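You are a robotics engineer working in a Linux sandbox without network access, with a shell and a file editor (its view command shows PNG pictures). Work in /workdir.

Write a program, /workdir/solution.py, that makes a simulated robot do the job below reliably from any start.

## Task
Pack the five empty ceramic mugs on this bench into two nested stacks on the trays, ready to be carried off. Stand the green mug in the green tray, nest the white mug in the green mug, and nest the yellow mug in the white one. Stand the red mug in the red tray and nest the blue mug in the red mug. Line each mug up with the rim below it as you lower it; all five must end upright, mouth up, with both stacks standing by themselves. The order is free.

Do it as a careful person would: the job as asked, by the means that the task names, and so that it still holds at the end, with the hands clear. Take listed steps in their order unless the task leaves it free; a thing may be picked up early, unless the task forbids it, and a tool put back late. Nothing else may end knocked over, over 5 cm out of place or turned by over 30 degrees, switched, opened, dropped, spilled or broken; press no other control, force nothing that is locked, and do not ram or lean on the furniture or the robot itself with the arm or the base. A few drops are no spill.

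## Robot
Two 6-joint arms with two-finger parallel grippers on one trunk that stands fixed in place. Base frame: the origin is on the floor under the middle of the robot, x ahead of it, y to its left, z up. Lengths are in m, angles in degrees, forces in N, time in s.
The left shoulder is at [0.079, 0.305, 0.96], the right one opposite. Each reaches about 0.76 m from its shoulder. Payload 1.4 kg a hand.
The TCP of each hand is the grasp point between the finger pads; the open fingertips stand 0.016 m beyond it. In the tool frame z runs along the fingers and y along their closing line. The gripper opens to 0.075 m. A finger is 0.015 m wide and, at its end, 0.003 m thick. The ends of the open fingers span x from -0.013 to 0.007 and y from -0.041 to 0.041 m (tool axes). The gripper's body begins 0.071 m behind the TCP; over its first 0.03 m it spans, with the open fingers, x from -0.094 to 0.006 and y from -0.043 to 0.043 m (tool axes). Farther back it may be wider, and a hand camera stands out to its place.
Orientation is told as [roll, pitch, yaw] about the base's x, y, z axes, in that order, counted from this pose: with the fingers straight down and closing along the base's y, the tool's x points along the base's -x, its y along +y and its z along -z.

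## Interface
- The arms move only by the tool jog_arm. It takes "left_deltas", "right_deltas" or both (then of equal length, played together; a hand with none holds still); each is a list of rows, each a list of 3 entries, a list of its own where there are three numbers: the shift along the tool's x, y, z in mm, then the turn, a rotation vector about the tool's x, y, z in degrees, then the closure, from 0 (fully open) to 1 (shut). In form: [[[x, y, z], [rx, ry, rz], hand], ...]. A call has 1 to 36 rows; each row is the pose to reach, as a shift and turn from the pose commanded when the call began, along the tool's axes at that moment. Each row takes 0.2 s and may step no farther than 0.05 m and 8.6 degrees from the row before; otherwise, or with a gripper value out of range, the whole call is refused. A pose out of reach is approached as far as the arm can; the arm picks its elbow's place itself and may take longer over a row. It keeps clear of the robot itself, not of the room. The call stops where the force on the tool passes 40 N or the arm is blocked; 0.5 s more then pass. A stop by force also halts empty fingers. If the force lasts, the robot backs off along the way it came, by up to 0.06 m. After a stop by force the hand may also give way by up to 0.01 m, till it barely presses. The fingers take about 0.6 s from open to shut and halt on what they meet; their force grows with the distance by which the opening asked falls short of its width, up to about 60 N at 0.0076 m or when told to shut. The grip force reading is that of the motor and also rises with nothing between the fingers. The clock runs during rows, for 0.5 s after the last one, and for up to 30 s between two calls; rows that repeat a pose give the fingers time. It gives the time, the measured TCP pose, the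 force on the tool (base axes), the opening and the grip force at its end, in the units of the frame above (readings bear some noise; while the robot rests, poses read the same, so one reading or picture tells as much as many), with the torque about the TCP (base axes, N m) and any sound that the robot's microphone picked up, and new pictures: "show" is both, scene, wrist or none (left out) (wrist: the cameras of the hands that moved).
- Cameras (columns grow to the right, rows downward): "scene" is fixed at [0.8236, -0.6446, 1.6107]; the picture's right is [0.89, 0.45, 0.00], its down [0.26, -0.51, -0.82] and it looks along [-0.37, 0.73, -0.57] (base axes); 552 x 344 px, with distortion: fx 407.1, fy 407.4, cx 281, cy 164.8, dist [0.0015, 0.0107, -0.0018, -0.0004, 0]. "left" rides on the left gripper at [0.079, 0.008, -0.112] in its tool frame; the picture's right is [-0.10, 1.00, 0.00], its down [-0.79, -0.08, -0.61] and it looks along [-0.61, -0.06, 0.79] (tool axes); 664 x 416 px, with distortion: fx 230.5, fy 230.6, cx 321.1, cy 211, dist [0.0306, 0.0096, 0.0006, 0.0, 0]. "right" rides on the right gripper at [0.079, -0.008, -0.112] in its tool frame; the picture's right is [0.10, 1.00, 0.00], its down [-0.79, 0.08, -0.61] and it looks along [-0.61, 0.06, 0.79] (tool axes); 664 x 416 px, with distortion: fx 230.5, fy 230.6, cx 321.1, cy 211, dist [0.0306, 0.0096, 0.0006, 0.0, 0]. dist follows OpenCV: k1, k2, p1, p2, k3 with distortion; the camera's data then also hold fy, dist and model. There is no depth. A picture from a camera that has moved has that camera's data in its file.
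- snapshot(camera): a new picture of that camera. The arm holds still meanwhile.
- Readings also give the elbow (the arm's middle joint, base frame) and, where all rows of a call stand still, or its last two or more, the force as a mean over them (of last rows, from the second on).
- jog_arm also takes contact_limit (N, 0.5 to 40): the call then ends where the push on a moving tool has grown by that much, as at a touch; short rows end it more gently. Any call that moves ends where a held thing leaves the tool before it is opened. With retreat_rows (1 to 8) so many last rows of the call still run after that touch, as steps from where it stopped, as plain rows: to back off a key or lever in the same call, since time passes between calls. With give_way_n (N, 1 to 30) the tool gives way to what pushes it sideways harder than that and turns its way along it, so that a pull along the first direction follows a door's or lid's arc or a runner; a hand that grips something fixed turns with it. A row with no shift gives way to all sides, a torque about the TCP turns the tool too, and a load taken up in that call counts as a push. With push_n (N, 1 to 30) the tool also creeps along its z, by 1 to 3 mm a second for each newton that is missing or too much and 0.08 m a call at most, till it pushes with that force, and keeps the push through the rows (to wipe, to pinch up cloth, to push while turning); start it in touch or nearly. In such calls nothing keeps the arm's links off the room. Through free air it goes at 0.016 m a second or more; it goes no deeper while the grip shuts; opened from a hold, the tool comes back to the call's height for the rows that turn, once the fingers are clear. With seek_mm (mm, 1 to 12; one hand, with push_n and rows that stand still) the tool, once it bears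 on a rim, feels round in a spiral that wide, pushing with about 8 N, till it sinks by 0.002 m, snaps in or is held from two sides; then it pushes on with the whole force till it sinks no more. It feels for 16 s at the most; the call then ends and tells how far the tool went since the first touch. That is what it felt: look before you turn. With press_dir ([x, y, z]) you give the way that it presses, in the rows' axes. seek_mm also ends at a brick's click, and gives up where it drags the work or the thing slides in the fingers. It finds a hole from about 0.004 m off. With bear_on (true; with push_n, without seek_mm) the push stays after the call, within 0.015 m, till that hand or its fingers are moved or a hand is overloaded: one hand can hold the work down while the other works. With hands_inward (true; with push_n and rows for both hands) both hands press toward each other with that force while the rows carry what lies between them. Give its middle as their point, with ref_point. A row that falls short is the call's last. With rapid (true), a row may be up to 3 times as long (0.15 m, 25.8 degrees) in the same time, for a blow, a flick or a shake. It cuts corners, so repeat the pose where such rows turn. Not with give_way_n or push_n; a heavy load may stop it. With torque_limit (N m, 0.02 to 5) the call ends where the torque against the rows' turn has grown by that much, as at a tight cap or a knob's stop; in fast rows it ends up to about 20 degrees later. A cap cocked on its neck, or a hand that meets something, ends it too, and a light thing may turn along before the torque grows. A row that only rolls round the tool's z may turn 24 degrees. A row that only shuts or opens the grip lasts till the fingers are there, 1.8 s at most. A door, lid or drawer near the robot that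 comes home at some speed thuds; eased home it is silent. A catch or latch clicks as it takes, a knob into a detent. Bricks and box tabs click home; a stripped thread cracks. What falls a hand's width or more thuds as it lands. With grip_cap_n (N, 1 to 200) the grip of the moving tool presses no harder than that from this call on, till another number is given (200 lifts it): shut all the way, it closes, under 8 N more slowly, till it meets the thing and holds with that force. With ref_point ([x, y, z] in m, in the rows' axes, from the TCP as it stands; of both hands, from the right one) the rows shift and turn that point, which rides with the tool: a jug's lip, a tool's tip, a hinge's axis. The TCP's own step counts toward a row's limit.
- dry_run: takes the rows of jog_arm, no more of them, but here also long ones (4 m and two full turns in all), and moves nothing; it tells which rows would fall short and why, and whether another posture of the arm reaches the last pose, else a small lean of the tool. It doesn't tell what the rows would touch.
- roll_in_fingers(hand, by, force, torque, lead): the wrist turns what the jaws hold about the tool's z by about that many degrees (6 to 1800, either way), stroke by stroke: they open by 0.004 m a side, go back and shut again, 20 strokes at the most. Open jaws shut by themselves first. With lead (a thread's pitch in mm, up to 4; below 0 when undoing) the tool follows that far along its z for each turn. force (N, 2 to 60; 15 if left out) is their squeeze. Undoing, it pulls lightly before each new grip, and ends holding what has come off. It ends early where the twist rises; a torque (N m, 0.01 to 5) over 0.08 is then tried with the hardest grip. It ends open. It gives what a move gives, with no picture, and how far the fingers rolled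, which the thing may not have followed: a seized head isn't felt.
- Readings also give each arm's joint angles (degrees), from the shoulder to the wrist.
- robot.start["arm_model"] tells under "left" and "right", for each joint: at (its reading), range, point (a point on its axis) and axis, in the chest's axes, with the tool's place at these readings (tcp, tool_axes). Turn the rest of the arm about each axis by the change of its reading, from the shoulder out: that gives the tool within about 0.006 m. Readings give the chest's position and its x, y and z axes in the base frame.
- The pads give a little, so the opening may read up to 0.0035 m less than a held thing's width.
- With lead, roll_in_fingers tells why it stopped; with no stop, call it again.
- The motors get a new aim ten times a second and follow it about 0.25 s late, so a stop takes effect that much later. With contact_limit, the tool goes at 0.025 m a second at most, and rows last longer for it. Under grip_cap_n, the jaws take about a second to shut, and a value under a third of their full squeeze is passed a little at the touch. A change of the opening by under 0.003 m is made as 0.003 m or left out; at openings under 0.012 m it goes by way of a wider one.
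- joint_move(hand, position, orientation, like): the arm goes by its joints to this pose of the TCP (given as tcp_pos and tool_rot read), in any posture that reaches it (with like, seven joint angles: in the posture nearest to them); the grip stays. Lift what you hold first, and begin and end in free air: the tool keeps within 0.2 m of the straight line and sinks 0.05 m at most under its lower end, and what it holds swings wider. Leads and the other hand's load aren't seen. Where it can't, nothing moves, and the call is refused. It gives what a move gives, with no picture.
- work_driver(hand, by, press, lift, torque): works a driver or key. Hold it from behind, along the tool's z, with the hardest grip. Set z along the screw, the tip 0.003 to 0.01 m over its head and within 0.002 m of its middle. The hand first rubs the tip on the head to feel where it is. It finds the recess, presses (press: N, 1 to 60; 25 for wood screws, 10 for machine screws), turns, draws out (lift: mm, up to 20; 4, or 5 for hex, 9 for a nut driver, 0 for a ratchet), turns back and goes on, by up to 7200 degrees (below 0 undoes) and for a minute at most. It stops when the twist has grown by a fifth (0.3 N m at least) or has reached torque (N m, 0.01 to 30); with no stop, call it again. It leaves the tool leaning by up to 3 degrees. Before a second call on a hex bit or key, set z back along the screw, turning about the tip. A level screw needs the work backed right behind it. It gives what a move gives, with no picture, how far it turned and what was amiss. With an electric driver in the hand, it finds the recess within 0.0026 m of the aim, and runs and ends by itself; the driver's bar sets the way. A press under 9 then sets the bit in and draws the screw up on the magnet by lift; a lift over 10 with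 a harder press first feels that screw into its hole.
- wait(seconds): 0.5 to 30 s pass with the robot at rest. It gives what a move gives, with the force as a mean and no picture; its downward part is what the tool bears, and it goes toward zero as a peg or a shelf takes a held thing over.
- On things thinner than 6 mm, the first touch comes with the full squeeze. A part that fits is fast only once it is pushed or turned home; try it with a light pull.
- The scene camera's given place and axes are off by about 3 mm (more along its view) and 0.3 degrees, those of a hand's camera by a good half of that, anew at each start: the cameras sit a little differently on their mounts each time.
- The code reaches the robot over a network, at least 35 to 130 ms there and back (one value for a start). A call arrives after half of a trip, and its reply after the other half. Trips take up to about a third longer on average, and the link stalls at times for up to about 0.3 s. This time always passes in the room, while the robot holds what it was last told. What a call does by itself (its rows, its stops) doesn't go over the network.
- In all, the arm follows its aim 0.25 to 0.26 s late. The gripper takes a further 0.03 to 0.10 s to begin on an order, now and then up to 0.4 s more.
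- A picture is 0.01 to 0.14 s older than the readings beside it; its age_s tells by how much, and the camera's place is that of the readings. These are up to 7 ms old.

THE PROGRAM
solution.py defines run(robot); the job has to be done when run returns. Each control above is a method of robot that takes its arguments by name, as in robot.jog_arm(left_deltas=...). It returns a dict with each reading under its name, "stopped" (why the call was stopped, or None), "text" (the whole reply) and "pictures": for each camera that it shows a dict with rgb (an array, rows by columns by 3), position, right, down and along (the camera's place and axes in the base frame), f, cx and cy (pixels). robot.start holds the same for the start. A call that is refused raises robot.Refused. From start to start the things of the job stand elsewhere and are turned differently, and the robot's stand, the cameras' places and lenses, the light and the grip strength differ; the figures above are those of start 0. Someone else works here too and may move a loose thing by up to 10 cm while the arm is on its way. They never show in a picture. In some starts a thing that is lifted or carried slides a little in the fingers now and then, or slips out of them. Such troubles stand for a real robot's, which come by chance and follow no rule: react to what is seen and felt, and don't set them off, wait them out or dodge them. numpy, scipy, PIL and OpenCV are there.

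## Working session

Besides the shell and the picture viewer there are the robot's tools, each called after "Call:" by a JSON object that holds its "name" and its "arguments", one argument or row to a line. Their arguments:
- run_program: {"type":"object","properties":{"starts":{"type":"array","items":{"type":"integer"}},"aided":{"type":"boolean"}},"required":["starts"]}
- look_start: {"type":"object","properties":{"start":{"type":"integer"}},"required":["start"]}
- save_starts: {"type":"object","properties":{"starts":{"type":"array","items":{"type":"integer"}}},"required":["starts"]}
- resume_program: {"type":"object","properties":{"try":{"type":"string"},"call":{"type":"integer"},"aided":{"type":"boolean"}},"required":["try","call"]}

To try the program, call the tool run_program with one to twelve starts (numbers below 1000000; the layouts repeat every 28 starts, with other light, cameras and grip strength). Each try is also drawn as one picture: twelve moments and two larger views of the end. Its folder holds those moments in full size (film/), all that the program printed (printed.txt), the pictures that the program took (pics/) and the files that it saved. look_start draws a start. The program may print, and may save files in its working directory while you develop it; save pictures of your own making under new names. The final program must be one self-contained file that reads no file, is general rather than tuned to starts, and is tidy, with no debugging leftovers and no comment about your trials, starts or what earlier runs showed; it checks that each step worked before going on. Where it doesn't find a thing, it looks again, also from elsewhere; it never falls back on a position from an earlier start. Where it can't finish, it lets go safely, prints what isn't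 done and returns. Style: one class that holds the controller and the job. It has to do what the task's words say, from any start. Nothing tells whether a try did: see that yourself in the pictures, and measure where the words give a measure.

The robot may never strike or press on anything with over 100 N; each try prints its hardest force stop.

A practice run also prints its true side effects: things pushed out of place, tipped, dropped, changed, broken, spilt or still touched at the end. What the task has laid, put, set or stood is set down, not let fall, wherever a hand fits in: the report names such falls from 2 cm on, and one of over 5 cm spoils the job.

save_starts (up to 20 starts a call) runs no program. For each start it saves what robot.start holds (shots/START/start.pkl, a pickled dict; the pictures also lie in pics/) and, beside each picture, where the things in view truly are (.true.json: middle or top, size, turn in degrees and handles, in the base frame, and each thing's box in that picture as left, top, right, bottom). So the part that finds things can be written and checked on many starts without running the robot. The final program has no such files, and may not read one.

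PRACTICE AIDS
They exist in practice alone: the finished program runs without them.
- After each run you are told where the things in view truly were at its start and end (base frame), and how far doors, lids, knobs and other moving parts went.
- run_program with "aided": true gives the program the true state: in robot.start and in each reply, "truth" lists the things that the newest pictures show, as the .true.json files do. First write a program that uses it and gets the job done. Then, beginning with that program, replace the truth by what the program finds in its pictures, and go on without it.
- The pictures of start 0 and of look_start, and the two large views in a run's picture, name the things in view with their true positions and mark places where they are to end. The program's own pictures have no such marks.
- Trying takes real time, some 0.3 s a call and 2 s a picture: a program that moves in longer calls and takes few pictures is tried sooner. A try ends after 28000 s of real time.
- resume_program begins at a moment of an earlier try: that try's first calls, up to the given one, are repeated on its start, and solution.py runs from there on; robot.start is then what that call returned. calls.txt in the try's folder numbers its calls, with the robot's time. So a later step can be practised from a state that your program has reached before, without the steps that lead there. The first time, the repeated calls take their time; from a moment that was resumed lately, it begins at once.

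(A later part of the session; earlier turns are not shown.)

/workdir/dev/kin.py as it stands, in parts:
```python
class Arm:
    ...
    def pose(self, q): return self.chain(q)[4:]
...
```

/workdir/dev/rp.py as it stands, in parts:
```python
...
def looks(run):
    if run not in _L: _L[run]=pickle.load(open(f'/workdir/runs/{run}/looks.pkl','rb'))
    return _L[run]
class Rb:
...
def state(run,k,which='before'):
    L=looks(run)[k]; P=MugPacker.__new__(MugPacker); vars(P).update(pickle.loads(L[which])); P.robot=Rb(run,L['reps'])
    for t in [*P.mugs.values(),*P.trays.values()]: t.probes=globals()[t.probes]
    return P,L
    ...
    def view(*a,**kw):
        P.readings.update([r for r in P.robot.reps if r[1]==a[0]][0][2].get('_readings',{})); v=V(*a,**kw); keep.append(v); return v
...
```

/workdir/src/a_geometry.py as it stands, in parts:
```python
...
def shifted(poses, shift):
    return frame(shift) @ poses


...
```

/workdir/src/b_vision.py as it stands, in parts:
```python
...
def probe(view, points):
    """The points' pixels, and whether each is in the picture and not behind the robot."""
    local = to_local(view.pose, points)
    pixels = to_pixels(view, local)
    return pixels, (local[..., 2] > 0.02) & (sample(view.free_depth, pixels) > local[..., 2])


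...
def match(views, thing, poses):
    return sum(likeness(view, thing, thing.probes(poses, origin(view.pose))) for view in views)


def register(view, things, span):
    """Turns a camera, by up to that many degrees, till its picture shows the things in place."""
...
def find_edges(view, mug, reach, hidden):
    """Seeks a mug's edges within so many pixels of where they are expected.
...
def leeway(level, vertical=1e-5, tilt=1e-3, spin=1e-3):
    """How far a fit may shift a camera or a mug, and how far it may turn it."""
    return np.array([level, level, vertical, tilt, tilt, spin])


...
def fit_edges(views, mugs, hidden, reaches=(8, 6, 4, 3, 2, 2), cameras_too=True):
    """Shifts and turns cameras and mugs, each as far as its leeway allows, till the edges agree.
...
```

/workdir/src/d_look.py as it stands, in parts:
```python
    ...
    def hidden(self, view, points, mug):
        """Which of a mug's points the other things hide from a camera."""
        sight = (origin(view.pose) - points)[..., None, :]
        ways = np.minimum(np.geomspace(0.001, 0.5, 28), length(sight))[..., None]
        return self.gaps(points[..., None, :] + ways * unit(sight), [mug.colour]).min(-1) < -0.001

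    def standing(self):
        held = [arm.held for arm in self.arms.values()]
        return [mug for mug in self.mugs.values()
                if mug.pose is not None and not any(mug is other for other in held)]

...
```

```bash
cd /workdir && cat src/d_look.py
```

```text
    # ------------------------------------------------------------ looking

    def view(self, camera):
        """A new picture, with the camera where it is believed to be and the robot masked out."""
        view = make_view(self.robot.snapshot(camera=camera)['pictures'][camera])
        view.arm = self.arms.get(camera)
        if view.arm:
            view.mount = np.linalg.inv(self.reading(view.arm)) @ view.pose
            view.pose = self.hand(view.arm) @ view.mount
            view.leeway = leeway(0.008, 0.008, 1.5, 1.5)
        elif self.scene_pose is None:
            view.leeway = leeway(0.003, 0.003, 0.3, 0.3)
        else:
            view.pose, view.leeway = self.scene_pose, FIXED
        ball = unit(np.array([way for way in product((-1, 0, 1), repeat=3) if any(way)], float))
        for arm in self.arms.values():
            hand = self.hand(arm)
            for finger in finger_corners(self.width(arm), FINGER):
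                cover(view, to_world(hand, finger[:2].reshape(-1, 3)))
                cover(view, to_world(hand, finger[1:].reshape(-1, 3)))
            cover(view, to_world(hand, PALM))
            for start, end, radius in rods(arm, self.joints(arm)) if arm is not view.arm else ():
                cover(view, np.vstack([start + radius * ball, end + radius * ball]))
        return view

    def hidden(self, view, points, mug):
        """Which of a mug's points the other things hide from a camera."""
        sight = (origin(view.pose) - points)[..., None, :]
        ways = np.minimum(np.geomspace(0.001, 0.5, 28), length(sight))[..., None]
        return self.gaps(points[..., None, :] + ways * unit(sight), [mug.colour]).min(-1) < -0.001

    def standing(self):
        held = [arm.held for arm in self.arms.values()]
        return [mug for mug in self.mugs.values()
                if mug.pose is not None and not any(mug is other for other in held)]

    def best_pose(self, views, thing, centre, spans, steps):
        """The upright pose within these spans (x, y, yaw) that the pictures show best, and how well."""
        x, y, yaw = grid(*(np.arange(-(span // step), span // step + 1) * step
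                           for span, step in zip(spans, steps)))
        poses = upright(origin(centre) + np.stack([x, y, 0 * x], 1), yaw_of(centre) + yaw)
        scores = np.concatenate([match(views, thing, poses[first:first + 4000])
                                 for first in range(0, len(poses), 4000)])
        near = scores > scores.max() - 0.04
        near &= distance(poses[scores.argmax()], poses)[0] < 0.02
        near &= abs(yaw - yaw[scores.argmax()]) < 10
        return upright(origin(poses[near]).mean(0), yaw_of(centre) + yaw[near].mean()), scores.max()

    def locate(self, views, thing, centre, spans):
        """The best pose within these spans, sought first in coarse steps and then in finer ones."""
        if thing.probes is tray_probes:
            stages = [(spans, (0.012, 0.012, 10)), ((0.016, 0.016, 10), (0.004, 0.004, 2.5)),
                      ((0.003, 0.003, 2), (0.0015, 0.0015, 1))]
        else:
            stages = [((*spans[:2], 0), (0.008, 0.008, 1)), ((0.012, 0.012, 0), (0.002, 0.002, 1))]
            for view in views:
                if thing.colour in self.trays and self.trays[thing.colour].pose is not None:
                    discount(view, self.trays[thing.colour])
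        for spans, steps in stages:
            centre, score = self.best_pose(views, thing, centre, spans, steps)
        return centre, score

    def search(self, views, thing):
        """Seeks a thing all over the bench; a thing that is not found gets no pose."""
        middle, spans = (0.65, (0.2, 0.45, 90)) if thing.probes is tray_probes else (0.55, (0.23, 0.7, 0))
        pose, thing.score = self.locate(views, thing, frame([middle, 0, BENCH]), spans)
        thing.pose, thing.votes = pose if thing.score > 0.4 else None, 0.0

    def prefer(self, views, mug, rival):
        """Takes a rival pose for the mug's own if clearly more of its edges show there."""
        results = []
        for mug.pose in (mug.pose, rival):
            fit_edges(views, [mug], self.hidden, cameras_too=False)
            results.append((mug.pose, mug.edges))
        better = results[1][1] > 1.2 * results[0][1] + 6
        mug.pose, mug.edges = results[int(better)]
        return better

    def follow_mug(self, views, mug):
        """Notices when a standing mug has been moved, and finds where to."""
        before = mug.pose
        pose, score = self.locate(views, mug, before, (0.13, 0.13))
        if distance(pose, before)[0] > 0.006 and score > max(0.35, match(views, mug, before[None])[0] + 0.2):
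            mug.leeway = leeway(0.004)
            if self.prefer(views, mug, pose) and distance(mug.pose, before)[0] > 0.01:
                mug.votes, mug.placed = 0.0, False
                self.find_handle(views, mug)

    def follow_tray(self, views, tray):
        pose, score = self.locate(views, tray, tray.pose, (0.13, 0.13, 20))
        if score > max(0.55, match(views, tray, tray.pose[None])[0] + 0.25):
            tray.pose = pose

    def follow_tilt(self, views, mug, pivot):
        """Notices when a mug has tipped about a point, or slid from it."""
        nod, lean, sink, out = grid(np.arange(-48, 25, 6), (-14, -7, 0, 7, 14),
                                    np.arange(-0.024, 0.007, 0.006), (-0.012, -0.006, 0, 0.006))
        axes, zero = turn(UP, yaw_of(mug.pose)), 0 * nod
        changes = frame(pivot + np.stack([out, zero, sink], 1) @ axes.T,
                        turn(np.stack([lean, nod, zero], 1) @ axes.T))
        poses = changes @ frame(-pivot) @ mug.pose
        oddness = np.hypot(nod, lean) / 300 + 4 * np.hypot(sink, out)
        mug.leeway = leeway(0.004, 0.003, 3)
        self.prefer(views, mug, poses[(match(views, mug, poses) - oddness).argmax()])

    def find_handle(self, views, mug):
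        yaws = np.arange(-180, 180, 3.0)
        mug.votes = 0.6 * mug.votes + sum(handle_votes(view, mug, yaws, self.hidden) for view in views)
        smooth = sum(np.roll(mug.votes, k) * (4 - abs(k)) for k in range(-3, 4))
        mug.pose = upright(origin(mug.pose), yaws[smooth.argmax()])

    def expect_handle(self, mug):
        """Starts the handle's votes anew from the way the hand has left it."""
        mug.votes = 0.5 * np.exp(-0.5 * (wrap(np.arange(-180, 180, 3.0) - yaw_of(mug.pose)) / 20) ** 2)

    def calibrate(self, view):
        """Takes the place of a hand's camera, as its picture tells it, for the arm's true posture."""
        arm, seen = view.arm, view.pose @ np.linalg.inv(view.mount)
        for _ in range(2):
            poses = tool_pose(arm, self.joints(arm) + 0.01 * np.eye(7, 6))
            misses = np.hstack([1000 * (origin(seen) - origin(poses)),
                                4 * turn_vector(seen[:3, :3] @ np.swapaxes(poses[:, :3, :3], 1, 2))])
            slopes = (misses[6] - misses[:6]).T / 0.01
            arm.bias = arm.bias + np.linalg.solve(slopes.T @ slopes + 0.5 * np.eye(6),
                                                  slopes.T @ misses[6] - 0.1 * arm.bias)

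    def look(self, mug, *arms):
        """Brings all that is known up to date, above all where this mug and these hands are.
        A mug that hangs in the first hand or stands on another may also have tipped."""
        views = [self.view(camera) for camera in ('scene', *(arm.name for arm in arms))]
        arm, wrists = arms[0], views[1:]
        if arm.held:
            mug.pose = self.hand(arm) @ arm.grip
        may_tip = arm.held or origin(mug.pose)[2] > BENCH + MUG_HEIGHT / 2
        firm = [other for other in self.standing() if other is not mug or not may_tip]
        for view in wrists:
            register(view, firm + list(self.trays.values()), 3)
        for other in firm:
            self.follow_mug(views, other)
            other.leeway = leeway(0.0005)
            if other is mug or (other is mug.below and may_tip):
                other.leeway = leeway(0.003, tilt=0.5 if other.level and other.placed else 1e-3)
        fit_edges(views, firm, self.hidden)
        if may_tip:
            hand = wrists[0].pose @ np.linalg.inv(wrists[0].mount)
            if arm.held:
                mug.pose = hand @ arm.grip
            self.follow_tilt(views, mug, origin(hand if arm.held else mug.pose))
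            fit_edges(views, firm + [mug], self.hidden, (3, 2, 2))
        else:
            self.find_handle(views, mug)
        for view in wrists:
            self.calibrate(view)
        if arm.held:
            arm.grip = np.linalg.inv(self.hand(arm)) @ mug.pose
        for tray in self.trays.values():
            self.follow_tray(views, tray)

    def watch(self, arm, mug):
        """Brings an idle hand to where its camera sees a mug and its seat from the side."""
        azimuth, way, height = grid(np.arange(-120, 121, 10), (0.29, 0.35, 0.42, 0.5), (0.06, 0.1, 0.14))
        target = self.seat(mug) - 0.06 * toward(azimuth)
        eyes = self.seat(mug) - way[:, None] * toward(azimuth) + height[:, None] * UP
        poses = pitched(eyes, azimuth, 72 - np.degrees(height / way)) @ frame(-CAMERA)
        sights = eyes + np.linspace(0, 1, 12)[:, None, None] * (target - eyes)
        sideways = np.maximum(abs(np.sin(np.radians(azimuth - yaw_of(mug.pose)))), 0.1)
        costs = (40 * way / sideways + 20 * height + self.effort(arm, poses)
                 + 400 * np.maximum(0.02 - self.gaps(sights).min(0), 0))
        costs[self.room(arm, poses) < 0.025] = np.inf
        if np.isfinite(costs).any():
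            self.travel(arm, poses[costs.argmin()])

    def map_bench(self, views):
        """Finds the bench's front edge, and the corner of the machine that stands at its back left."""
        xs, ys = np.arange(0.25, 0.9, 0.01), np.arange(-0.5, 0.8, 0.01)
        x, y = grid(xs, ys)
        cells = np.stack([x, y, np.full_like(x, BENCH + 0.002)], 1).reshape(len(xs), len(ys), 3)
        taken = np.zeros(cells.shape[:2], bool)
        for tray in self.trays.values():
            taken |= (abs(to_local(tray.pose, cells)[..., :2]) < TRAY_HALF).all(-1)
        feet = np.array([origin(mug.pose) for mug in self.standing()])
        between = (ys > feet[:, 1].min()) & (ys < feet[:, 1].max())
        rows, free = 0.1, 2.0 * taken - 0.3
        for view in views:
            pixels, seen = probe(view, cells)
            seen &= ~taken & ~self.hidden(view, cells, Record(colour='bench'))
            wood, light = sample(view.maps['wood'], pixels), sample(view.rgb, pixels)[..., 0]
            rows = rows + ((wood - 0.75) * seen)[:, between].sum(1)
            if view.arm and (seen * wood > 0.5).any():
                # The machine's glossy face mirrors the wood, but darkly.
                usual = np.median(light[seen * wood > 0.5])
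                free += seen * (2 * wood * ramp(light / usual, 0.5, 0.7) - 1)
        self.front = min(xs[np.cumsum(rows).argmin()], feet[:, 0].min() - 0.06)
        free[xs < self.front + 0.05] = 1
        corners = free[::-1, ::-1].cumsum(0).cumsum(1)[::-1, ::-1]
        corners[:, ys < origin(self.trays['green'].pose)[1]] = np.inf
        row, column = np.unravel_index(corners.argmin(), corners.shape)
        self.machine = np.array([xs[row], ys[column]])
        x, y = grid(feet[:, 0].min() + np.array([0.01, 0.045, 0.08, 0.12, 0.16]),
                    np.arange(feet[:, 1].min(), feet[:, 1].max() + 0.01, 0.04))
        self.spots = np.stack([x, y, np.full_like(x, BENCH)], 1)

    def outlook(self, arm, azimuth=0):
        """A pose above the bench's front from which the hand's camera overlooks it."""
        return pitched(arm.base * [1, 1, 0] + 0.29 * toward(azimuth) + (BENCH + 0.25) * UP, azimuth, 32)

    def overlook(self, swerve):
        """Pictures from all three cameras, with both hands raised and turned out by that much."""
        for arm in self.arms.values():
            goal = self.outlook(arm, swerve * np.sign(arm.base[1]))
            if self.spots is None:
                self.slide(arm, shifted(self.aim(arm), max(0, BENCH + 0.11 - origin(self.aim(arm))[2]) * UP), 0.03)
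                self.slide(arm, goal, 0.026)
            else:
                self.travel(arm, goal)
        return [self.view(camera) for camera in ('scene', *self.arms)]

    def survey(self):
        """Finds all things and measures how the cameras truly stand."""
        things = [*self.trays.values(), *self.mugs.values()]
        for swerve in (0, 25, -25):
            scene, *wrists = views = self.overlook(swerve)
            for thing in things:
                self.search([scene], thing)
            for view in wrists:
                register(view, [thing for thing in things if thing.pose is not None], 7)
                view.leeway = leeway(0.012, 0.012, 3, 3)
            for _ in range(2):
                for thing in things:
                    self.search(views, thing)
                for mug in self.standing():
                    mug.leeway = leeway(0.02)
                if self.standing():
                    fit_edges(views, self.standing(), self.hidden)
            if all(thing.pose is not None for thing in things):
                break
        else:
            missing = [thing.colour for thing in things if thing.pose is None]
            raise RuntimeError('a mug or tray is not to be seen: ' + ', '.join(missing))
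        self.scene_pose = scene.pose
        for view in wrists:
            self.calibrate(view)
        self.map_bench(views)
        for mug in self.mugs.values():
            self.find_handle(views, mug)

    def seek(self, views, mug):
        """Seeks a mug that is not where it was: on the bench, and on the mug that it belongs in."""
        self.search(views, mug)
        if mug.pose is not None:
            mug.leeway = leeway(0.01)
            fit_edges(views, [mug], self.hidden, cameras_too=False)
            self.find_handle(views, mug)
        elif mug.level and mug.below.placed:
            mug.pose = upright(self.seat(mug), heading(mug.arm.base - self.seat(mug)))
            self.follow_tilt(views, mug, self.seat(mug))
            if match(views, mug, mug.pose[None])[0] < 0.4:
                mug.pose = None

    def review(self):
        """Checks with both hands clear that every mug is where it is thought to be."""
        for swerve in (0, -25, 25):
            _, *wrists = views = self.overlook(swerve)
            for view in wrists:
                register(view, self.standing() + list(self.trays.values()), 3)
            for mug in self.standing():
                self.follow_mug(views, mug)
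                mug.leeway = leeway(0.002)
            fit_edges(views, self.standing(), self.hidden)
            for view in wrists:
                self.calibrate(view)
            for mug in self.mugs.values():
                if mug.pose is None or match(views, mug, mug.pose[None])[0] < 0.1:
                    mug.placed = False
                    self.seek(views, mug)
            if len(self.standing()) == len(self.mugs):
                return
        missing = [mug.colour for mug in self.mugs.values() if mug.pose is None]
        raise RuntimeError('a mug is not to be seen: ' + ', '.join(missing))
```

```bash
cd /workdir && cat src/e_job.py; cat dev/hook_log.py; cat dev/rp.py
```

```text
    # ------------------------------------------------------------ handling

    def rest(self, arm):
        if distance(self.aim(arm), self.outlook(arm))[0] > 0.04:
            self.travel(arm, self.outlook(arm))

    def tool_for(self, arm, pose, height=0.0):
        """The tool's pose that brings the held mug to a pose, or that high above it."""
        return shifted(pose, height * UP) @ np.linalg.inv(arm.grip)

    def draw_back(self, arm, mug, by_handle):
        self.set_fingers(arm, OPEN)
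        arm.held = None
        self.slide(arm, self.doorways(arm, mug, self.aim(arm)[None], by_handle)[0][0], 0.01)

    def approach(self, mug):
        """Brings the open fingers round the mug, following it if it is moved; gives the plan."""
        for _ in range(5):
            plan = self.plan(mug)
            arm, expected = plan.arm, mug.pose
            self.rest(self.other(arm))
            self.travel(arm, self.doorways(arm, mug, (expected @ plan.grasp)[None], plan.by_handle)[0][0])
            self.look(mug, arm)
            way, angle = distance(expected, mug.pose)
            expected = mug.pose
            cost = self.effort(arm, (expected @ plan.grasp)[None], [mug.colour])[0]
            if way > 0.012 or angle > 12 or not np.isfinite(cost):
                continue
            self.reach(arm, expected @ plan.grasp)
            self.look(mug, arm)
            way, angle = distance(self.hand(arm), mug.pose @ plan.grasp)
            if way < 0.012 and angle < 15:
                if way > 0.004:
                    self.reach(arm, mug.pose @ plan.grasp)
                return plan
            self.draw_back(arm, mug, plan.by_handle)
        raise RuntimeError('the hand does not get to it')

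    def lift(self, arm, height):
        poses = line(self.aim(arm), shifted(self.aim(arm), height * UP), 0.006)
        self.play(arm, solve(arm, poses), 1.0)

    def pick(self, mug, plan):
        arm = plan.arm
        self.set_fingers(arm, 0.0)
        least, most = (0.009, 0.017) if plan.by_handle else (0.002, 0.011)
        if not least < self.width(arm) < most:
            self.draw_back(arm, mug, plan.by_handle)
            raise RuntimeError('the fingers did not close on it')
        arm.held, arm.by_handle = mug, plan.by_handle
        arm.grip = np.linalg.inv(self.hand(arm)) @ mug.pose
        self.lift(arm, 0.025)
        self.look(mug, arm)

    def lower(self, arm, depth):
        """Lowers the held mug onto what lies that far below it, and lets that take its weight."""
        self.slide(arm, shifted(self.aim(arm), -(depth + 0.002) * UP), 0.004)
        self.hold_still(arm, 7, 0.0)

    def let_go(self, arm):
        mug = arm.held
        self.draw_back(arm, mug, arm.by_handle)
        self.expect_handle(mug)
        return mug

    def set_down(self, arm, goal):
        self.reach(arm, self.tool_for(arm, goal, 0.008))
        self.lower(arm, origin(self.hand(arm) @ arm.grip)[2] - origin(goal)[2] + 0.002)
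        arm.held.pose = upright(origin(goal) * [1, 1, 0] + min(origin(goal)[2], BENCH + TRAY_FLOOR) * UP,
                                yaw_of(goal))
        self.look(self.let_go(arm), arm)

    def put_aside(self, arm):
        """Stands a held mug on a free spot of the bench, as upright as the hand can bring it."""
        mug = arm.held
        spots = np.vstack([origin(mug.pose) * [1, 1, 0] + BENCH * UP, self.spots])
        index, swerve, lean = grid(np.arange(len(spots)), (-25, 0, 25), np.arange(-30, 31, 6))
        swing = heading(spots[index] - arm.base) - heading(origin(mug.pose) - arm.base) + swerve
        goals = upright(spots[index] + FOOT_RADIUS * np.sin(np.radians(abs(lean)))[:, None] * UP,
                        yaw_of(mug.pose) + swing) @ frame(axes=turn(arm.grip[1, :3], lean))
        costs = self.bench_costs(mug, goals) + (lean / 4) ** 2
        goals, costs = goals[np.isfinite(costs)], costs[np.isfinite(costs)]
        costs += self.grasp_costs(arm, mug, self.tool_for(arm, goals), arm.by_handle)
        if not np.isfinite(costs).any():
            raise RuntimeError('there is no free spot for it')
        self.travel(arm, self.tool_for(arm, goals[costs.argmin()], 0.025))
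        self.set_down(arm, goals[costs.argmin()])

    def carry(self, arm, find_goal, height):
        """Brings the held mug above its goal, anew if it slides or the goal is moved on the way."""
        goal = find_goal()
        for _ in range(4):
            self.travel(arm, self.tool_for(arm, goal, height))
            self.look(arm.held, arm)
            goal = find_goal()
            way, angle = distance(shifted(goal, height * UP), arm.held.pose)
            if way < 0.02 and tilt_of(arm.held.pose) < 8:
                return goal
        raise RuntimeError('it does not hold still in the fingers')

    def bench_goal(self, arm, goal):
        if not np.isfinite(self.effort(arm, self.tool_for(arm, goal)[None], [arm.held.colour]) +
                           crowding(self.mug_room(arm.held, goal[None])))[0]:
            raise RuntimeError('it cannot be set down as planned')
        return goal

    def place_goal(self, arm):
        goals, costs = self.plan_placing(arm.held, np.linalg.inv(arm.grip)[None])
        if not np.isfinite(costs[0]):
            raise RuntimeError('it cannot be brought to its place as it is held')
        return goals[0]

    def misfit(self, mug):
        """How far a mug is beside and above its seat, and how much it leans."""
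        miss = origin(mug.pose) - self.seat(mug)
        return length(miss[:2]), miss[2], tilt_of(mug.pose)

    def line_up(self, arm, yaw, nudge):
        """Hovers the held mug just above the rim below it, till the pictures show it centred."""
        mug = arm.held
        for gap in (0.01, 0.004, 0.004, 0.004, 0.004, 0.004):
            goal = upright(self.seat(mug) + nudge, yaw)
            if not np.isfinite(self.effort(arm, self.tool_for(arm, goal)[None], [mug.colour]))[0]:
                raise RuntimeError('it has slid too far in the fingers')
            self.sink(arm, self.tool_for(arm, goal, SEAT_DEPTH + gap))
            self.look(mug, arm, self.other(arm))
            miss = origin(mug.pose) - self.seat(mug) - nudge
            if length(miss[:2]) < 0.0012 and miss[2] < SEAT_DEPTH + 0.008 and tilt_of(mug.pose) < 2:
                break
        return miss[2]

    def nest(self, arm, yaw):
        mug, arms = arm.held, (arm, self.other(arm))
        self.watch(self.other(arm), mug)
        for nudge in (0, 0, 0.002, -0.002):
            self.lower(arm, self.line_up(arm, yaw, nudge * toward(yaw)))
            self.look(mug, *arms)
            beside, above, lean = self.misfit(mug)
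            if beside < 0.0035 and above < 0.002 and lean < 4:
                self.look(self.let_go(arm), *arms)
                return
            self.lift(arm, 0.025)
            self.look(mug, *arms)
        raise RuntimeError('it does not sink into the mug below')

    def in_place(self, mug):
        if mug.level:
            beside, above, lean = self.misfit(mug)
            return beside < 0.0045 and abs(above) < 0.004 and lean < 5
        return (abs(to_local(mug.below.pose, origin(mug.pose))[:2]) < TRAY_HALF - FOOT_RADIUS).all()

    # ------------------------------------------------------------ the job

    def advance(self, mug):
        """Carries a mug once: into its place, or to where it offers its handle."""
        plan = self.approach(mug)
        arm = plan.arm
        self.pick(mug, plan)
        if not plan.by_handle:
            self.set_down(arm, self.carry(arm, lambda: self.bench_goal(arm, plan.goal), 0.025))
            mug.turns += 1
            return
        goal = self.carry(arm, lambda: self.place_goal(arm), 0.03 if mug.level else 0.045)
        if mug.level:
            self.nest(arm, yaw_of(goal))
        else:
            self.set_down(arm, goal)
        mug.placed = self.in_place(mug)

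    def recover(self):
        """Empties both hands after a step has failed, and looks where everything is."""
        for arm in self.arms.values():
            if arm.held and self.width(arm) < 0.002:
                mug, arm.load = arm.held, 0.0
                mug.pose = upright(origin(mug.pose) * [1, 1, 0] + BENCH * UP, yaw_of(mug.pose))
                self.draw_back(arm, mug, False)
                mug.pose = None
            elif arm.held:
                self.lift(arm, 0.02)
                self.look(arm.held, arm)
                self.put_aside(arm)
            elif arm.opening != OPEN:
                self.set_fingers(arm, OPEN)
        self.review()

    def next_mug(self):
        """The lowest mug of a stack that is not in its place; one that has failed less comes first."""
        lowest = [[colour for colour in STACKS[name] if not self.mugs[colour].placed][:1]
                  for name in ('right', 'left')]
        return min((self.mugs[colour] for colour in sum(lowest, [])),
                   key=lambda mug: mug.failures, default=None)

    def run(self):
        self.survey()
        failed = False
        for _ in range(24):
            mug = None
            try:
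                if failed:
                    self.recover()
                failed, mug = False, self.next_mug()
                if mug:
                    self.advance(mug)
                    continue
                self.review()
                if not self.next_mug():
                    return
            except RuntimeError as trouble:
                print('Trying again:', trouble)
                failed = True
                if mug:
                    mug.failures += 1
                self.troubles = getattr(self, 'troubles', 0) + 1
                if self.troubles > 4:
                    raise


def run(robot):
    MugPacker(robot).run()


# ---- development logging
import pickle,copy,traceback,time as _t
np.set_printoptions(precision=1,suppress=True,linewidth=200)
LOG=open('log.txt','w'); LOOKS=[]; STATE=Record(n=0,reps=[],depth=0,pics=0)
def say(*a): print(*a,file=LOG,flush=True)
class Spy:
    def __init__(s,r): s.r=r; s.start=r.start; s.Refused=r.Refused
    def __getattr__(s,k):
        def call(**kw):
            rep=getattr(s.r,k)(**kw); STATE.n+=1; STATE.clock=rep.get('clock')
            if k=='snapshot': STATE.reps.append((STATE.n,kw['camera'],{**rep,'_readings':{a:b for a,b in STATE.P.readings.items() if a not in('pictures','text','truth')},'pictures':{c:{a:b for a,b in p.items() if a!='rgb'} for c,p in rep['pictures'].items()}}))
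            if rep.get('stopped'): say('   STOP',STATE.n,rep['stopped'])
            return rep
        return call
def true_mugs(reps):
    return [t for n,c,r in reps for t in r.get('truth',[]) if t['name']=='mug']
def wrap_method(name,brief=None):
    f=getattr(MugPacker,name)
    def g(self,*a,**k):
        say(f'{STATE.n:3} '+' '*STATE.depth+name,brief(self,*a) if brief else ''); STATE.depth+=1
        try: return f(self,*a,**k)
        except RuntimeError as e: say('    '+' '*STATE.depth+'! '+name,e); raise
        finally: STATE.depth-=1
    setattr(MugPacker,name,g)
def wrap_look(name):
    f=getattr(MugPacker,name)
    def g(self,*a,**k):
        before=pickle.dumps({k:v for k,v in plain(self).items()}); STATE.reps=[]; old={c:m.pose for c,m in self.mugs.items()}; t=_t.process_time()
        try: return f(self,*a,**k)
        finally:
            args=[getattr(x,'name',None) or getattr(x,'colour',None) or x for x in a]
            LOOKS.append(dict(name=name,args=args,before=before,after=pickle.dumps(plain(self)),reps=STATE.reps))
            s=f'{STATE.n:3} '+' '*STATE.depth+f'{name}#{len(LOOKS)-1} {_t.process_time()-t:.0f}s'
            for c,m in self.mugs.items():
                if m.pose is not None and old[c] is not None:
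                    w,an=distance(old[c],m.pose)
                    if w>.003 or an>5: s+=f' {c}~{1000*w:.0f}mm/{an:.0f}°'
            for arm in self.arms.values():
                if arm.held: m=arm.held; s+=f' held w{1000*self.width(arm):.1f} tilt{tilt_of(m.pose):.1f} z{1000*(origin(m.pose)[2]-BENCH):.0f} e{m.edges:.0f} pitch{180-tilt_of(np.linalg.inv(arm.grip)):.0f}'
            for m in self.mugs.values():
                if m.level and not m.placed and m.pose is not None and m.below.pose is not None and length(origin(m.pose)-self.seat(m))<.05: s+=f' {m.colour}-seat {1000*(origin(m.pose)-self.seat(m))} t{tilt_of(m.pose):.1f}'
            say(s)
    setattr(MugPacker,name,g)
def plain(self):
    D={k:v for k,v in vars(self).items() if k not in('robot','readings') and not callable(v)}
    D['readings']={k:v for k,v in self.readings.items() if k not in('pictures','text','truth')}
    keep={}
    for t in [*self.mugs.values(),*self.trays.values()]: keep[id(t)]=t.probes; t.probes=t.probes.__name__
    D=copy.deepcopy(D)
    for t in [*self.mugs.values(),*self.trays.values()]: t.probes=keep[id(t)]
    return D
for n in('look','survey','review'): wrap_look(n)
wrap_method('advance',lambda s,m:m.colour)
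wrap_method('pick',lambda s,m,p:f"{p.arm.name} {'handle' if p.by_handle else 'rim'} pitch {180-tilt_of(p.grasp):.0f} at {origin(m.pose)[:2]*100} yaw {yaw_of(m.pose):.0f} to {origin(p.goal)[:2]*100} yaw {yaw_of(p.goal):.0f}")
for n in('set_down','put_aside','nest','lower','let_go','watch','recover','stand_up','put_back'):
    if hasattr(MugPacker,n): wrap_method(n)
def run(robot):
    t=_t.time()
    STATE.P=MugPacker(Spy(robot))
    try: STATE.P.run()
    except Exception: say(traceback.format_exc()[-700:]); print(traceback.format_exc()[-150:])
    finally: say('end',STATE.n,STATE.clock,f'{_t.time()-t:.0f}s'); pickle.dump(LOOKS,open('looks.pkl','wb'))
"""replay of logged looks"""
import sys,time,pickle,glob
from PIL import Image
exec(''.join(open('/workdir/src/'+f).read()+'\n' for f in('a_geometry.py','b_vision.py','c_packer.py','d_look.py','e_job.py')))
np.set_printoptions(precision=1,suppress=True,linewidth=200)
_L={}
def looks(run):
    if run not in _L: _L[run]=pickle.load(open(f'/workdir/runs/{run}/looks.pkl','rb'))
    return _L[run]
class Rb:
    def __init__(s,run,reps): s.run=run; s.reps=list(reps)
    def snapshot(s,camera):
        k=[i for i,r in enumerate(s.reps) if r[1]==camera][0]; n,c,r=s.reps[k]
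        if sum(r[1]==camera for r in s.reps)>1: s.reps.pop(k)
        order=[q[0] for L in looks(s.run) for q in L['reps']]
        f=[x for x in sorted(glob.glob(f'/workdir/runs/{s.run}/pics/*.png'),key=lambda x:int(x.split('/')[-1].split('_')[0])) if '/000_' not in x][order.index(n):]
        assert c in f[0].split('/')[-1]
        return {**r,'pictures':{c:{**r['pictures'][c],'rgb':np.array(Image.open(f[0]).convert('RGB'))}}}
def state(run,k,which='before'):
    L=looks(run)[k]; P=MugPacker.__new__(MugPacker); vars(P).update(pickle.loads(L[which])); P.robot=Rb(run,L['reps'])
    for t in [*P.mugs.values(),*P.trays.values()]: t.probes=globals()[t.probes]
    return P,L
def replay(run,k,P=None):
    Q,L=state(run,k); P=P or Q; keep=[]; V=P.view
    def view(*a,**kw):
        P.readings.update([r for r in P.robot.reps if r[1]==a[0]][0][2].get('_readings',{})); v=V(*a,**kw); keep.append(v); return v
    P.view=view; P.slide=P.travel=lambda *a,**k:None
    getattr(P,L['name'])(*[P.arms.get(a) or P.mugs.get(a) or a if isinstance(a,str) else a for a in L['args']])
    return P,keep,L
def truth(L):
    out=[]
    for n,c,r in L['reps']:
        for t in r.get('truth',[]):
            if t['name']=='mug' and t not in out: out.append(t)
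    return out
def true_of(L,m):
    mid=to_world(m.pose,np.array([[0,0,.0475]]))[0]; T=truth(L)
    if not T: return None,None
    M=[np.array(t['centre'])-.0188*toward(t['yaw']) for t in T]; i=np.argmin([length(x-mid) for x in M]); return M[i],T[i]
def tile(P,v,centre=None,half=.13,size=400,edges=()):
    if centre is None: s=1; M=np.array([[1.,0,0],[0,1,0]]); wh=v.rgb.shape[1::-1]
    else:
        p=project(v,centre); s=size/2/(v.focal[0]*half/max(to_local(v.pose,centre)[2],.1)); up=unit(project(v,centre+.01*UP)-p)
        R=np.array([[-up[1],up[0]],[-up[0],-up[1]]])*s; M=np.c_[R,size/2-R@p]; wh=(size,size)
    im=cv2.warpAffine((v.rgb**.75*255).astype(np.uint8),M,wh,flags=cv2.INTER_CUBIC)
    m=cv2.warpAffine((v.free_depth<9).astype(np.uint8),M,wh); cv2.drawContours(im,cv2.findContours(m,cv2.RETR_LIST,cv2.CHAIN_APPROX_SIMPLE)[0],-1,(0,255,255),1)
    def dots(px,c,r=1):
        for q in px: cv2.circle(im,tuple(np.clip(M@[*q,1],-9e3,9e3).round().astype(int).tolist()),r if centre is not None else 0,c,-1)
    for g in P.mugs.values():
        if g.pose is None: continue
        dots(project(v,to_world(g.pose,HANDLE)),(255,128,0))
        pts,rates,off,cl=find_edges(v,g,2,P.hidden); px=project(v,pts); good=(cl>.5)&(abs(off)<1)
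        dots(px[good],(0,255,0) if g.colour!='green' else (255,255,0)); dots(px[~good],(255,0,255))
    for t in P.trays.values():
        if t.pose is not None: dots(project(v,to_world(t.pose,WALL_POINTS)+TRAY_HEIGHT*UP),(255,255,255))
    return im
def sheet(tiles,cols,name='dev/s.png'):
    H=max(t.shape[0] for t in tiles); W=max(t.shape[1] for t in tiles); tiles=[np.pad(t,((0,H-t.shape[0]),(0,W-t.shape[1]),(0,0))) for t in tiles]; tiles+=[tiles[0]*0]*(-len(tiles)%cols)
    Image.fromarray(np.vstack([np.hstack(tiles[j:j+cols]) for j in range(0,len(tiles),cols)])).save('/workdir/'+name)
if __name__=='__main__':
    # run colour half k k k
    run,col,half=sys.argv[1:4]; tiles=[]
    for k in map(int,sys.argv[4:]):
        P,V,L=replay(run,k)
        for v in V: tiles.append(tile(P,v,None if col=='-' else origin(P.mugs[col].pose)+(.01 if origin(P.mugs[col].pose)[2]>.95 else .05)*UP,float(half))); cv2.putText(tiles[-1],str(k),(4,18),0,.6,(255,255,255),2)
    sheet(tiles,4 if col!='-' else 2)
```

```bash
cd /workdir && ls runs/018_start6 runs/018_start6/film && cat runs/018_start6/log.txt && cat runs/018_start6/printed.txt && nproc && free -g
```

```text
runs/018_start6:
calls.txt
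film
film.png
log.txt
looks.pkl
pics
printed.txt
solution.py

runs/018_start6/film:
00_0s.png
01_46s.png
02_65s.png
03_105s.png
04_134s.png
05_171s.png
06_209s.png
07_242s.png
08_267s.png
09_295s.png
10_314s.png
11_335s.png
  7 survey#0 18s
  7 advance red
 10  look#1 1s
 14  look#2 1s
 17  pick right handle pitch 55 at [ 41.6 -21.3] yaw -141 to [ 64.6 -16.3] yaw -155
 21   look#3 1s red~20mm/1° held w13.6 tilt1.4 z20 e92 pitch56
 24  look#4 1s red~231mm/15° held w13.6 tilt2.0 z42 e61 pitch56
 24  set_down 
 26   lower 
 28   let_go 
 32   look#5 1s red~3mm/2°
 32 advance blue
 35  look#6 1s
 39  look#7 1s
 39  pick right rim pitch 35 at [ 53.7 -33.2] yaw 0 to [ 45.6 -33.2] yaw 115
 43   look#8 2s blue~18mm/2° held w6.2 tilt1.6 z17 e103 pitch34
 47  look#9 1s blue~78mm/116° held w6.2 tilt0.8 z22 e94 pitch34
 47  set_down 
 51   lower 
 53   let_go 
 57   look#10 1s
 57 advance blue
 60  look#11 1s
 64  look#12 1s
 66  pick right handle pitch 55 at [ 45.7 -33.3] yaw 120 to [ 64.6 -15.7] yaw -166
 70   look#13 1s blue~28mm/2° held w13.6 tilt2.0 z28 e50 pitch55
 73  look#14 1s blue~254mm/70° held w13.3 tilt8.0 z121 e104 pitch63 blue-seat [-12.9 -15.   26.7] t8.0
 76  look#15 1s blue~19mm/7° held w13.3 tilt1.7 z119 e105 pitch63 blue-seat [ 4.  -6.7 25. ] t1.7
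 76  nest 
 76   watch 
 82   look#16 2s red~4mm/0° blue~15mm/4° held w13.3 tilt1.7 z109 e127 pitch64 blue-seat [-0.5  5.6 14.5] t1.7
 88   look#17 3s blue~8mm/3° held w13.3 tilt0.5 z104 e131 pitch64 blue-seat [-0.3 -0.9  9.8] t0.5
 88   lower 
 93   look#18 3s blue~12mm/0° held w13.3 tilt0.4 z92 e101 pitch63 blue-seat [ 0.3  0.  -2.3] t0.4
 93   let_go 
 98   look#19 2s blue-seat [-0.2  0.4 -1.6] t0.7
 98 advance green
102  look#20 1s
106  look#21 1s
106  pick left handle pitch 55 at [41.2 25.7] yaw -180 to [59.7 13.5] yaw 163
110   look#22 1s green~19mm/1° held w13.6 tilt1.1 z19 e57 pitch55
113  look#23 1s green~224mm/17° held w13.6 tilt0.1 z53 e54 pitch53
113  set_down 
115   lower 
117   let_go 
121   look#24 1s
121 advance white
124  look#25 1s
129  look#26 1s
129  pick left rim pitch 25 at [51.4 31.6] yaw -69 to [51.4 31.6] yaw -148
133   look#27 1s white~32mm/1° held w5.7 tilt0.5 z32 e45 pitch26
136  look#28 1s white~16mm/80° held w5.1 tilt1.4 z17 e42 pitch23
136  set_down 
139   lower 
141   let_go 
145   look#29 1s
145 advance white
148  look#30 1s
152  look#31 1s
152  pick left handle pitch 55 at [51.3 31.4] yaw -147 to [59.8 13.3] yaw 163
156   look#32 1s white~15mm/2° held w13.8 tilt1.8 z15 e68 pitch56
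   STOP 157 stopped in row 19 (left hand): the held thing left the tool; the commanded pose is now the measured one
     ! advance stopped in row 19 (left hand): the held thing left the tool; the commanded pose is now the measured one
157 recover 
174  review#33 6s
     ! recover a mug is not to be seen: green, red
174 recover 
189  review#34 5s white~3mm/0°
     ! recover a mug is not to be seen: green, red
189 recover 
204  review#35 5s
     ! recover a mug is not to be seen: green, red
204 recover 
219  review#36 5s
     ! recover a mug is not to be seen: green, red
Traceback (most recent call last):
  File "solution.py", line 1457, in run
    try: STATE.P.run()
         ~~~~~~~~~~~^^
  File "solution.py", line 1376, in run
    self.recover()
    ~~~~~~~~~~~~^^
  File "solution.py", line 1418, in g
    try: return f(self,*a,**k)
                ~^^^^^^^^^^^^^
  File "solution.py", line 1360, in recover
    self.review()
    ~~~~~~~~~~~^^
  File "solution.py", line 1426, in g
    try: return f(self,*a,**k)
                ~^^^^^^^^^^^^^
  File "solution.py", line 1175, in review
    raise RuntimeError('a mug is not to be seen: ' + ', '.join(missing))
RuntimeError: a mug is not to be seen: green, red

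end 219 None 563s
Trying again: stopped in row 19 (left hand): the held thing left the tool; the commanded pose is now the measured one
Trying again: a mug is not to be seen: green, red
Trying again: a mug is not to be seen: green, red
Trying again: a mug is not to be seen: green, red
Trying again: a mug is not to be seen: green, red
.py", line 1175, in review
    raise RuntimeError('a mug is not to be seen: ' + ', '.join(missing))
RuntimeError: a mug is not to be seen: green, red

2
               total        used        free      shared  buff/cache   available
Mem:               3           0           3           0           0           3
Swap:              0           0           0
```

View /workdir/runs/018_start6/film.png

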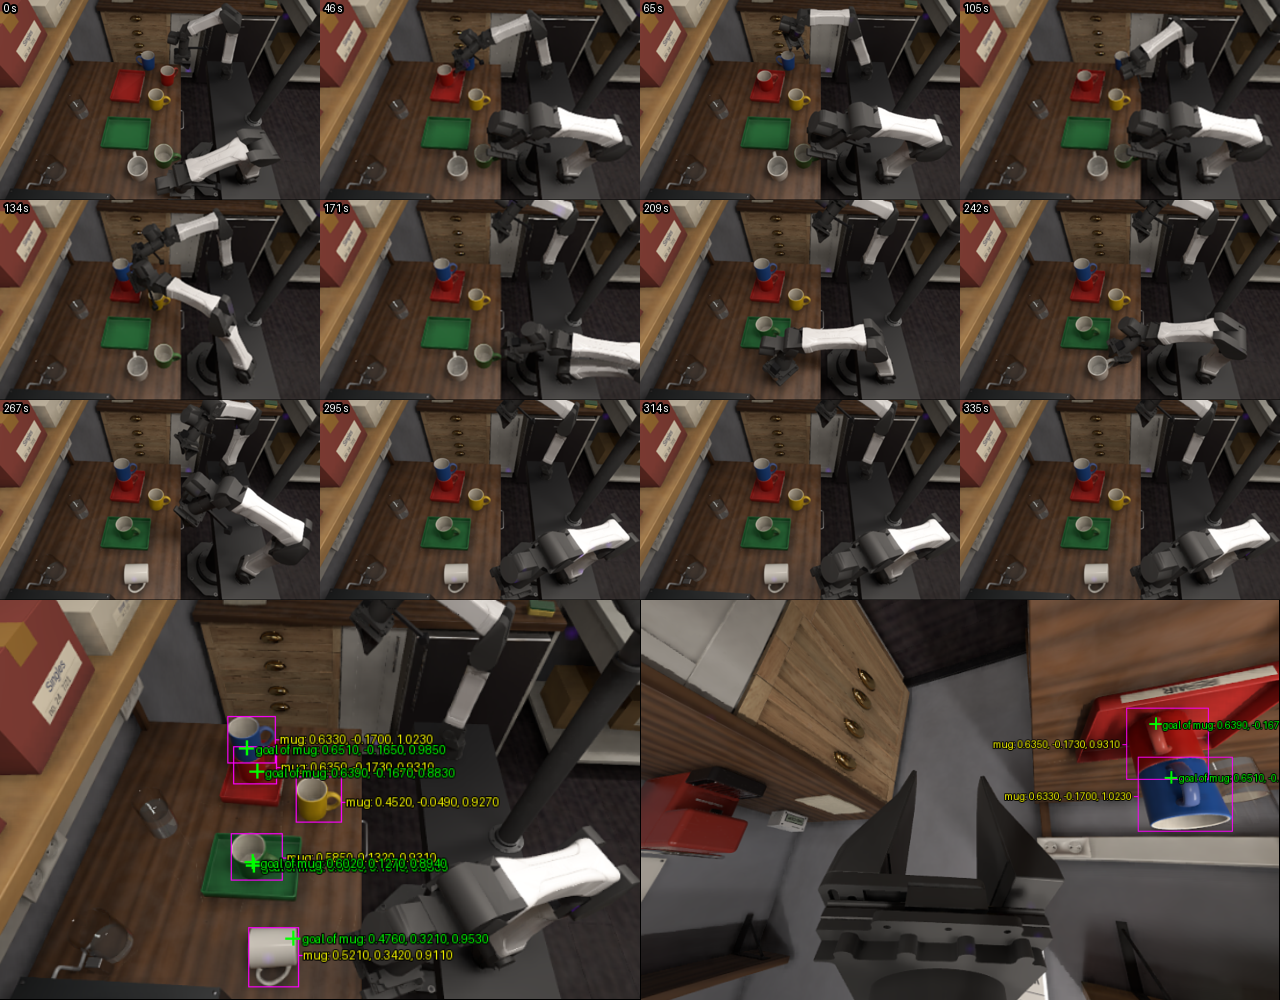

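```bash
cd /workdir && sed -n 150,162p runs/018_start6/calls.txt | cut -c1-400; ls runs/018_start6/pics | tail -45 | head -20
```

```text
150 242.2 s jog_arm
151 242.3 s snapshot
152 242.4 s snapshot
153 245.1 s jog_arm
154 247.0 s jog_arm
155 247.1 s snapshot
156 247.3 s snapshot
157 253.5 s jog_arm
158 254.9 s jog_arm
159 256.7 s jog_arm
160 259.4 s jog_arm
161 260.2 s jog_arm
162 260.3 s snapshot
201_left.png
202_right.json
202_right.png
205_scene.json
205_scene.png
206_left.json
206_left.png
207_right.json
207_right.png
210_scene.json
210_scene.png
211_left.json
211_left.png
212_right.json
212_right.png
215_scene.json
215_scene.png
216_left.json
216_left.png
217_right.json
```

```bash
cd /workdir && grep -n "STOP\|review\|recover" runs/018_start{0,2,4}/log.txt runs/017_start{1,5}/log.txt | head -30; cat > dev/trev.py <<'E'
import sys; sys.path.insert(0,'dev')
from rp import *
for run in sys.argv[1:]:
    ks=[k for k,L in enumerate(looks(run)) if L['name']=='review'][:1]
    for k in ks:
        P,L=state(run,k)
        r=L['reps'][0][2]; P.readings.update(r['_readings'])
        _,*wr=V=[P.view(c) for c in('scene','left','right')]
        for v in wr: register(v,P.standing()+list(P.trays.values()),3)
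        for m in P.standing(): m.leeway=leeway(.002)
        fit_edges(V,P.standing(),P.hidden)
        s=f'{run} '
        for m in P.standing():
            tot=[];got=[]
            for v in V:
                pts,rates,off,cl=find_edges(v,m,2,P.hidden); px,seen=probe(v,pts); seen&=~P.hidden(v,pts,m)
                tot.append(seen.sum()); got.append((cl*(abs(off)<1)).sum())
            p0=m.pose; alt=[]
            for d in ([.03,0,0],[0,.03,0],[-.08,0,0],[0,-.1,0]):
                m.pose=shifted(p0,np.array(d)); fit_edges(V,[m],P.hidden,cameras_too=False); alt.append(round(m.edges))
            m.pose=p0
            s+=f'\n   {m.colour} {np.array(got)} of {np.array(tot)} alt {alt} match {match(V,m,m.pose[None])[0]:.2f}'
        print(s)
E
python3 dev/trev.py 017_start1 017_start5 018_start0 018_start2 018_start4 018_start6
```

```text
runs/018_start0/log.txt:109:301 review#60 6s
runs/018_start0/log.txt:110:301 recover 
runs/018_start0/log.txt:111:316  review#61 5s
runs/018_start0/log.txt:112:     ! recover a mug is not to be seen: green, red
runs/018_start0/log.txt:113:316 recover 
runs/018_start0/log.txt:114:331  review#62 6s
runs/018_start0/log.txt:115:     ! recover a mug is not to be seen: green, red
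runs/018_start0/log.txt:116:331 recover 
runs/018_start0/log.txt:117:346  review#63 6s
runs/018_start0/log.txt:118:     ! recover a mug is not to be seen: green, red
runs/018_start0/log.txt:119:346 recover 
runs/018_start0/log.txt:120:361  review#64 6s
runs/018_start0/log.txt:121:     ! recover a mug is not to be seen: green, red
runs/018_start0/log.txt:127:    self.recover()
runs/018_start0/log.txt:132:  File "solution.py", line 1360, in recover
runs/018_start0/log.txt:133:    self.review()
runs/018_start0/log.txt:138:  File "solution.py", line 1175, in review
runs/018_start2/log.txt:123:352 review#69 6s
runs/018_start2/log.txt:124:352 recover 
runs/018_start2/log.txt:125:367  review#70 6s
runs/018_start2/log.txt:126:     ! recover a mug is not to be seen: green, red
runs/018_start2/log.txt:127:367 recover 
runs/018_start2/log.txt:128:382  review#71 6s
runs/018_start2/log.txt:129:     ! recover a mug is not to be seen: green, red
runs/018_start2/log.txt:130:382 recover 
runs/018_start2/log.txt:131:397  review#72 6s
runs/018_start2/log.txt:132:     ! recover a mug is not to be seen: green, red
runs/018_start2/log.txt:133:397 recover 
runs/018_start2/log.txt:134:412  review#73 5s
runs/018_start2/log.txt:135:     ! recover a mug is not to be seen: green, red
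018_start0 
   green [26.5 22.6 29.6] of [61 59 57] alt [12, 18, 18, 5] match 0.87
   white [29.  20.2 26.5] of [42 30 34] alt [10, 15, 14, 13] match 1.24
   yellow [38.3 21.9 14.8] of [72 24 32] alt [34, 15, 22, 11] match 1.00
   red [35.9 32.7 35.2] of [62 68 61] alt [4, 14, 22, 8] match 0.29
   blue [44.5 59.5 66.1] of [64 68 68] alt [16, 27, 15, 3] match 2.67
018_start2 
   green [ 5.6 20.8 14.2] of [39 54 57] alt [2, 18, 7, 9] match 0.65
   white [16.8 15.6 22.1] of [50 27 50] alt [4, 11, 6, 14] match 1.00
   yellow [45.2  3.7 56.5] of [61  9 68] alt [17, 20, 14, 0] match 1.77
   red [19.2 33.6 17. ] of [62 68 63] alt [6, 13, 27, 3] match 0.20
   blue [50.1 65.6 62.4] of [64 68 68] alt [29, 29, 16, 6] match 2.83
018_start4 
   green [15.1 21.8 24.5] of [66 65 66] alt [9, 10, 13, 11] match 0.80
   white [27.5 22.5 20.7] of [50 34 49] alt [3, 17, 14, 16] match 1.35
   yellow [58.6  8.8 50.6] of [69 14 62] alt [23, 39, 17, 4] match 1.97
   red [28.2 29.8 28. ] of [62 66 65] alt [12, 11, 32, 4] match 0.13
   blue [54.7 61.3 65.6] of [64 68 68] alt [33, 25, 16, 5] match 2.79
018_start6 
   green [24.2 48.8 40.5] of [66 82 84] alt [22, 14, 30, 3] match 0.82
   yellow [50.  72.1 47.5] of [72 82 80] alt [9, 15, 7, 1] match 2.62
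   red [ 6.8 25.1  9.2] of [51 58 50] alt [4, 11, 14, 5] match 0.36
   blue [48.6 63.  22.5] of [64 68 24] alt [10, 17, 7, 9] match 2.27
```

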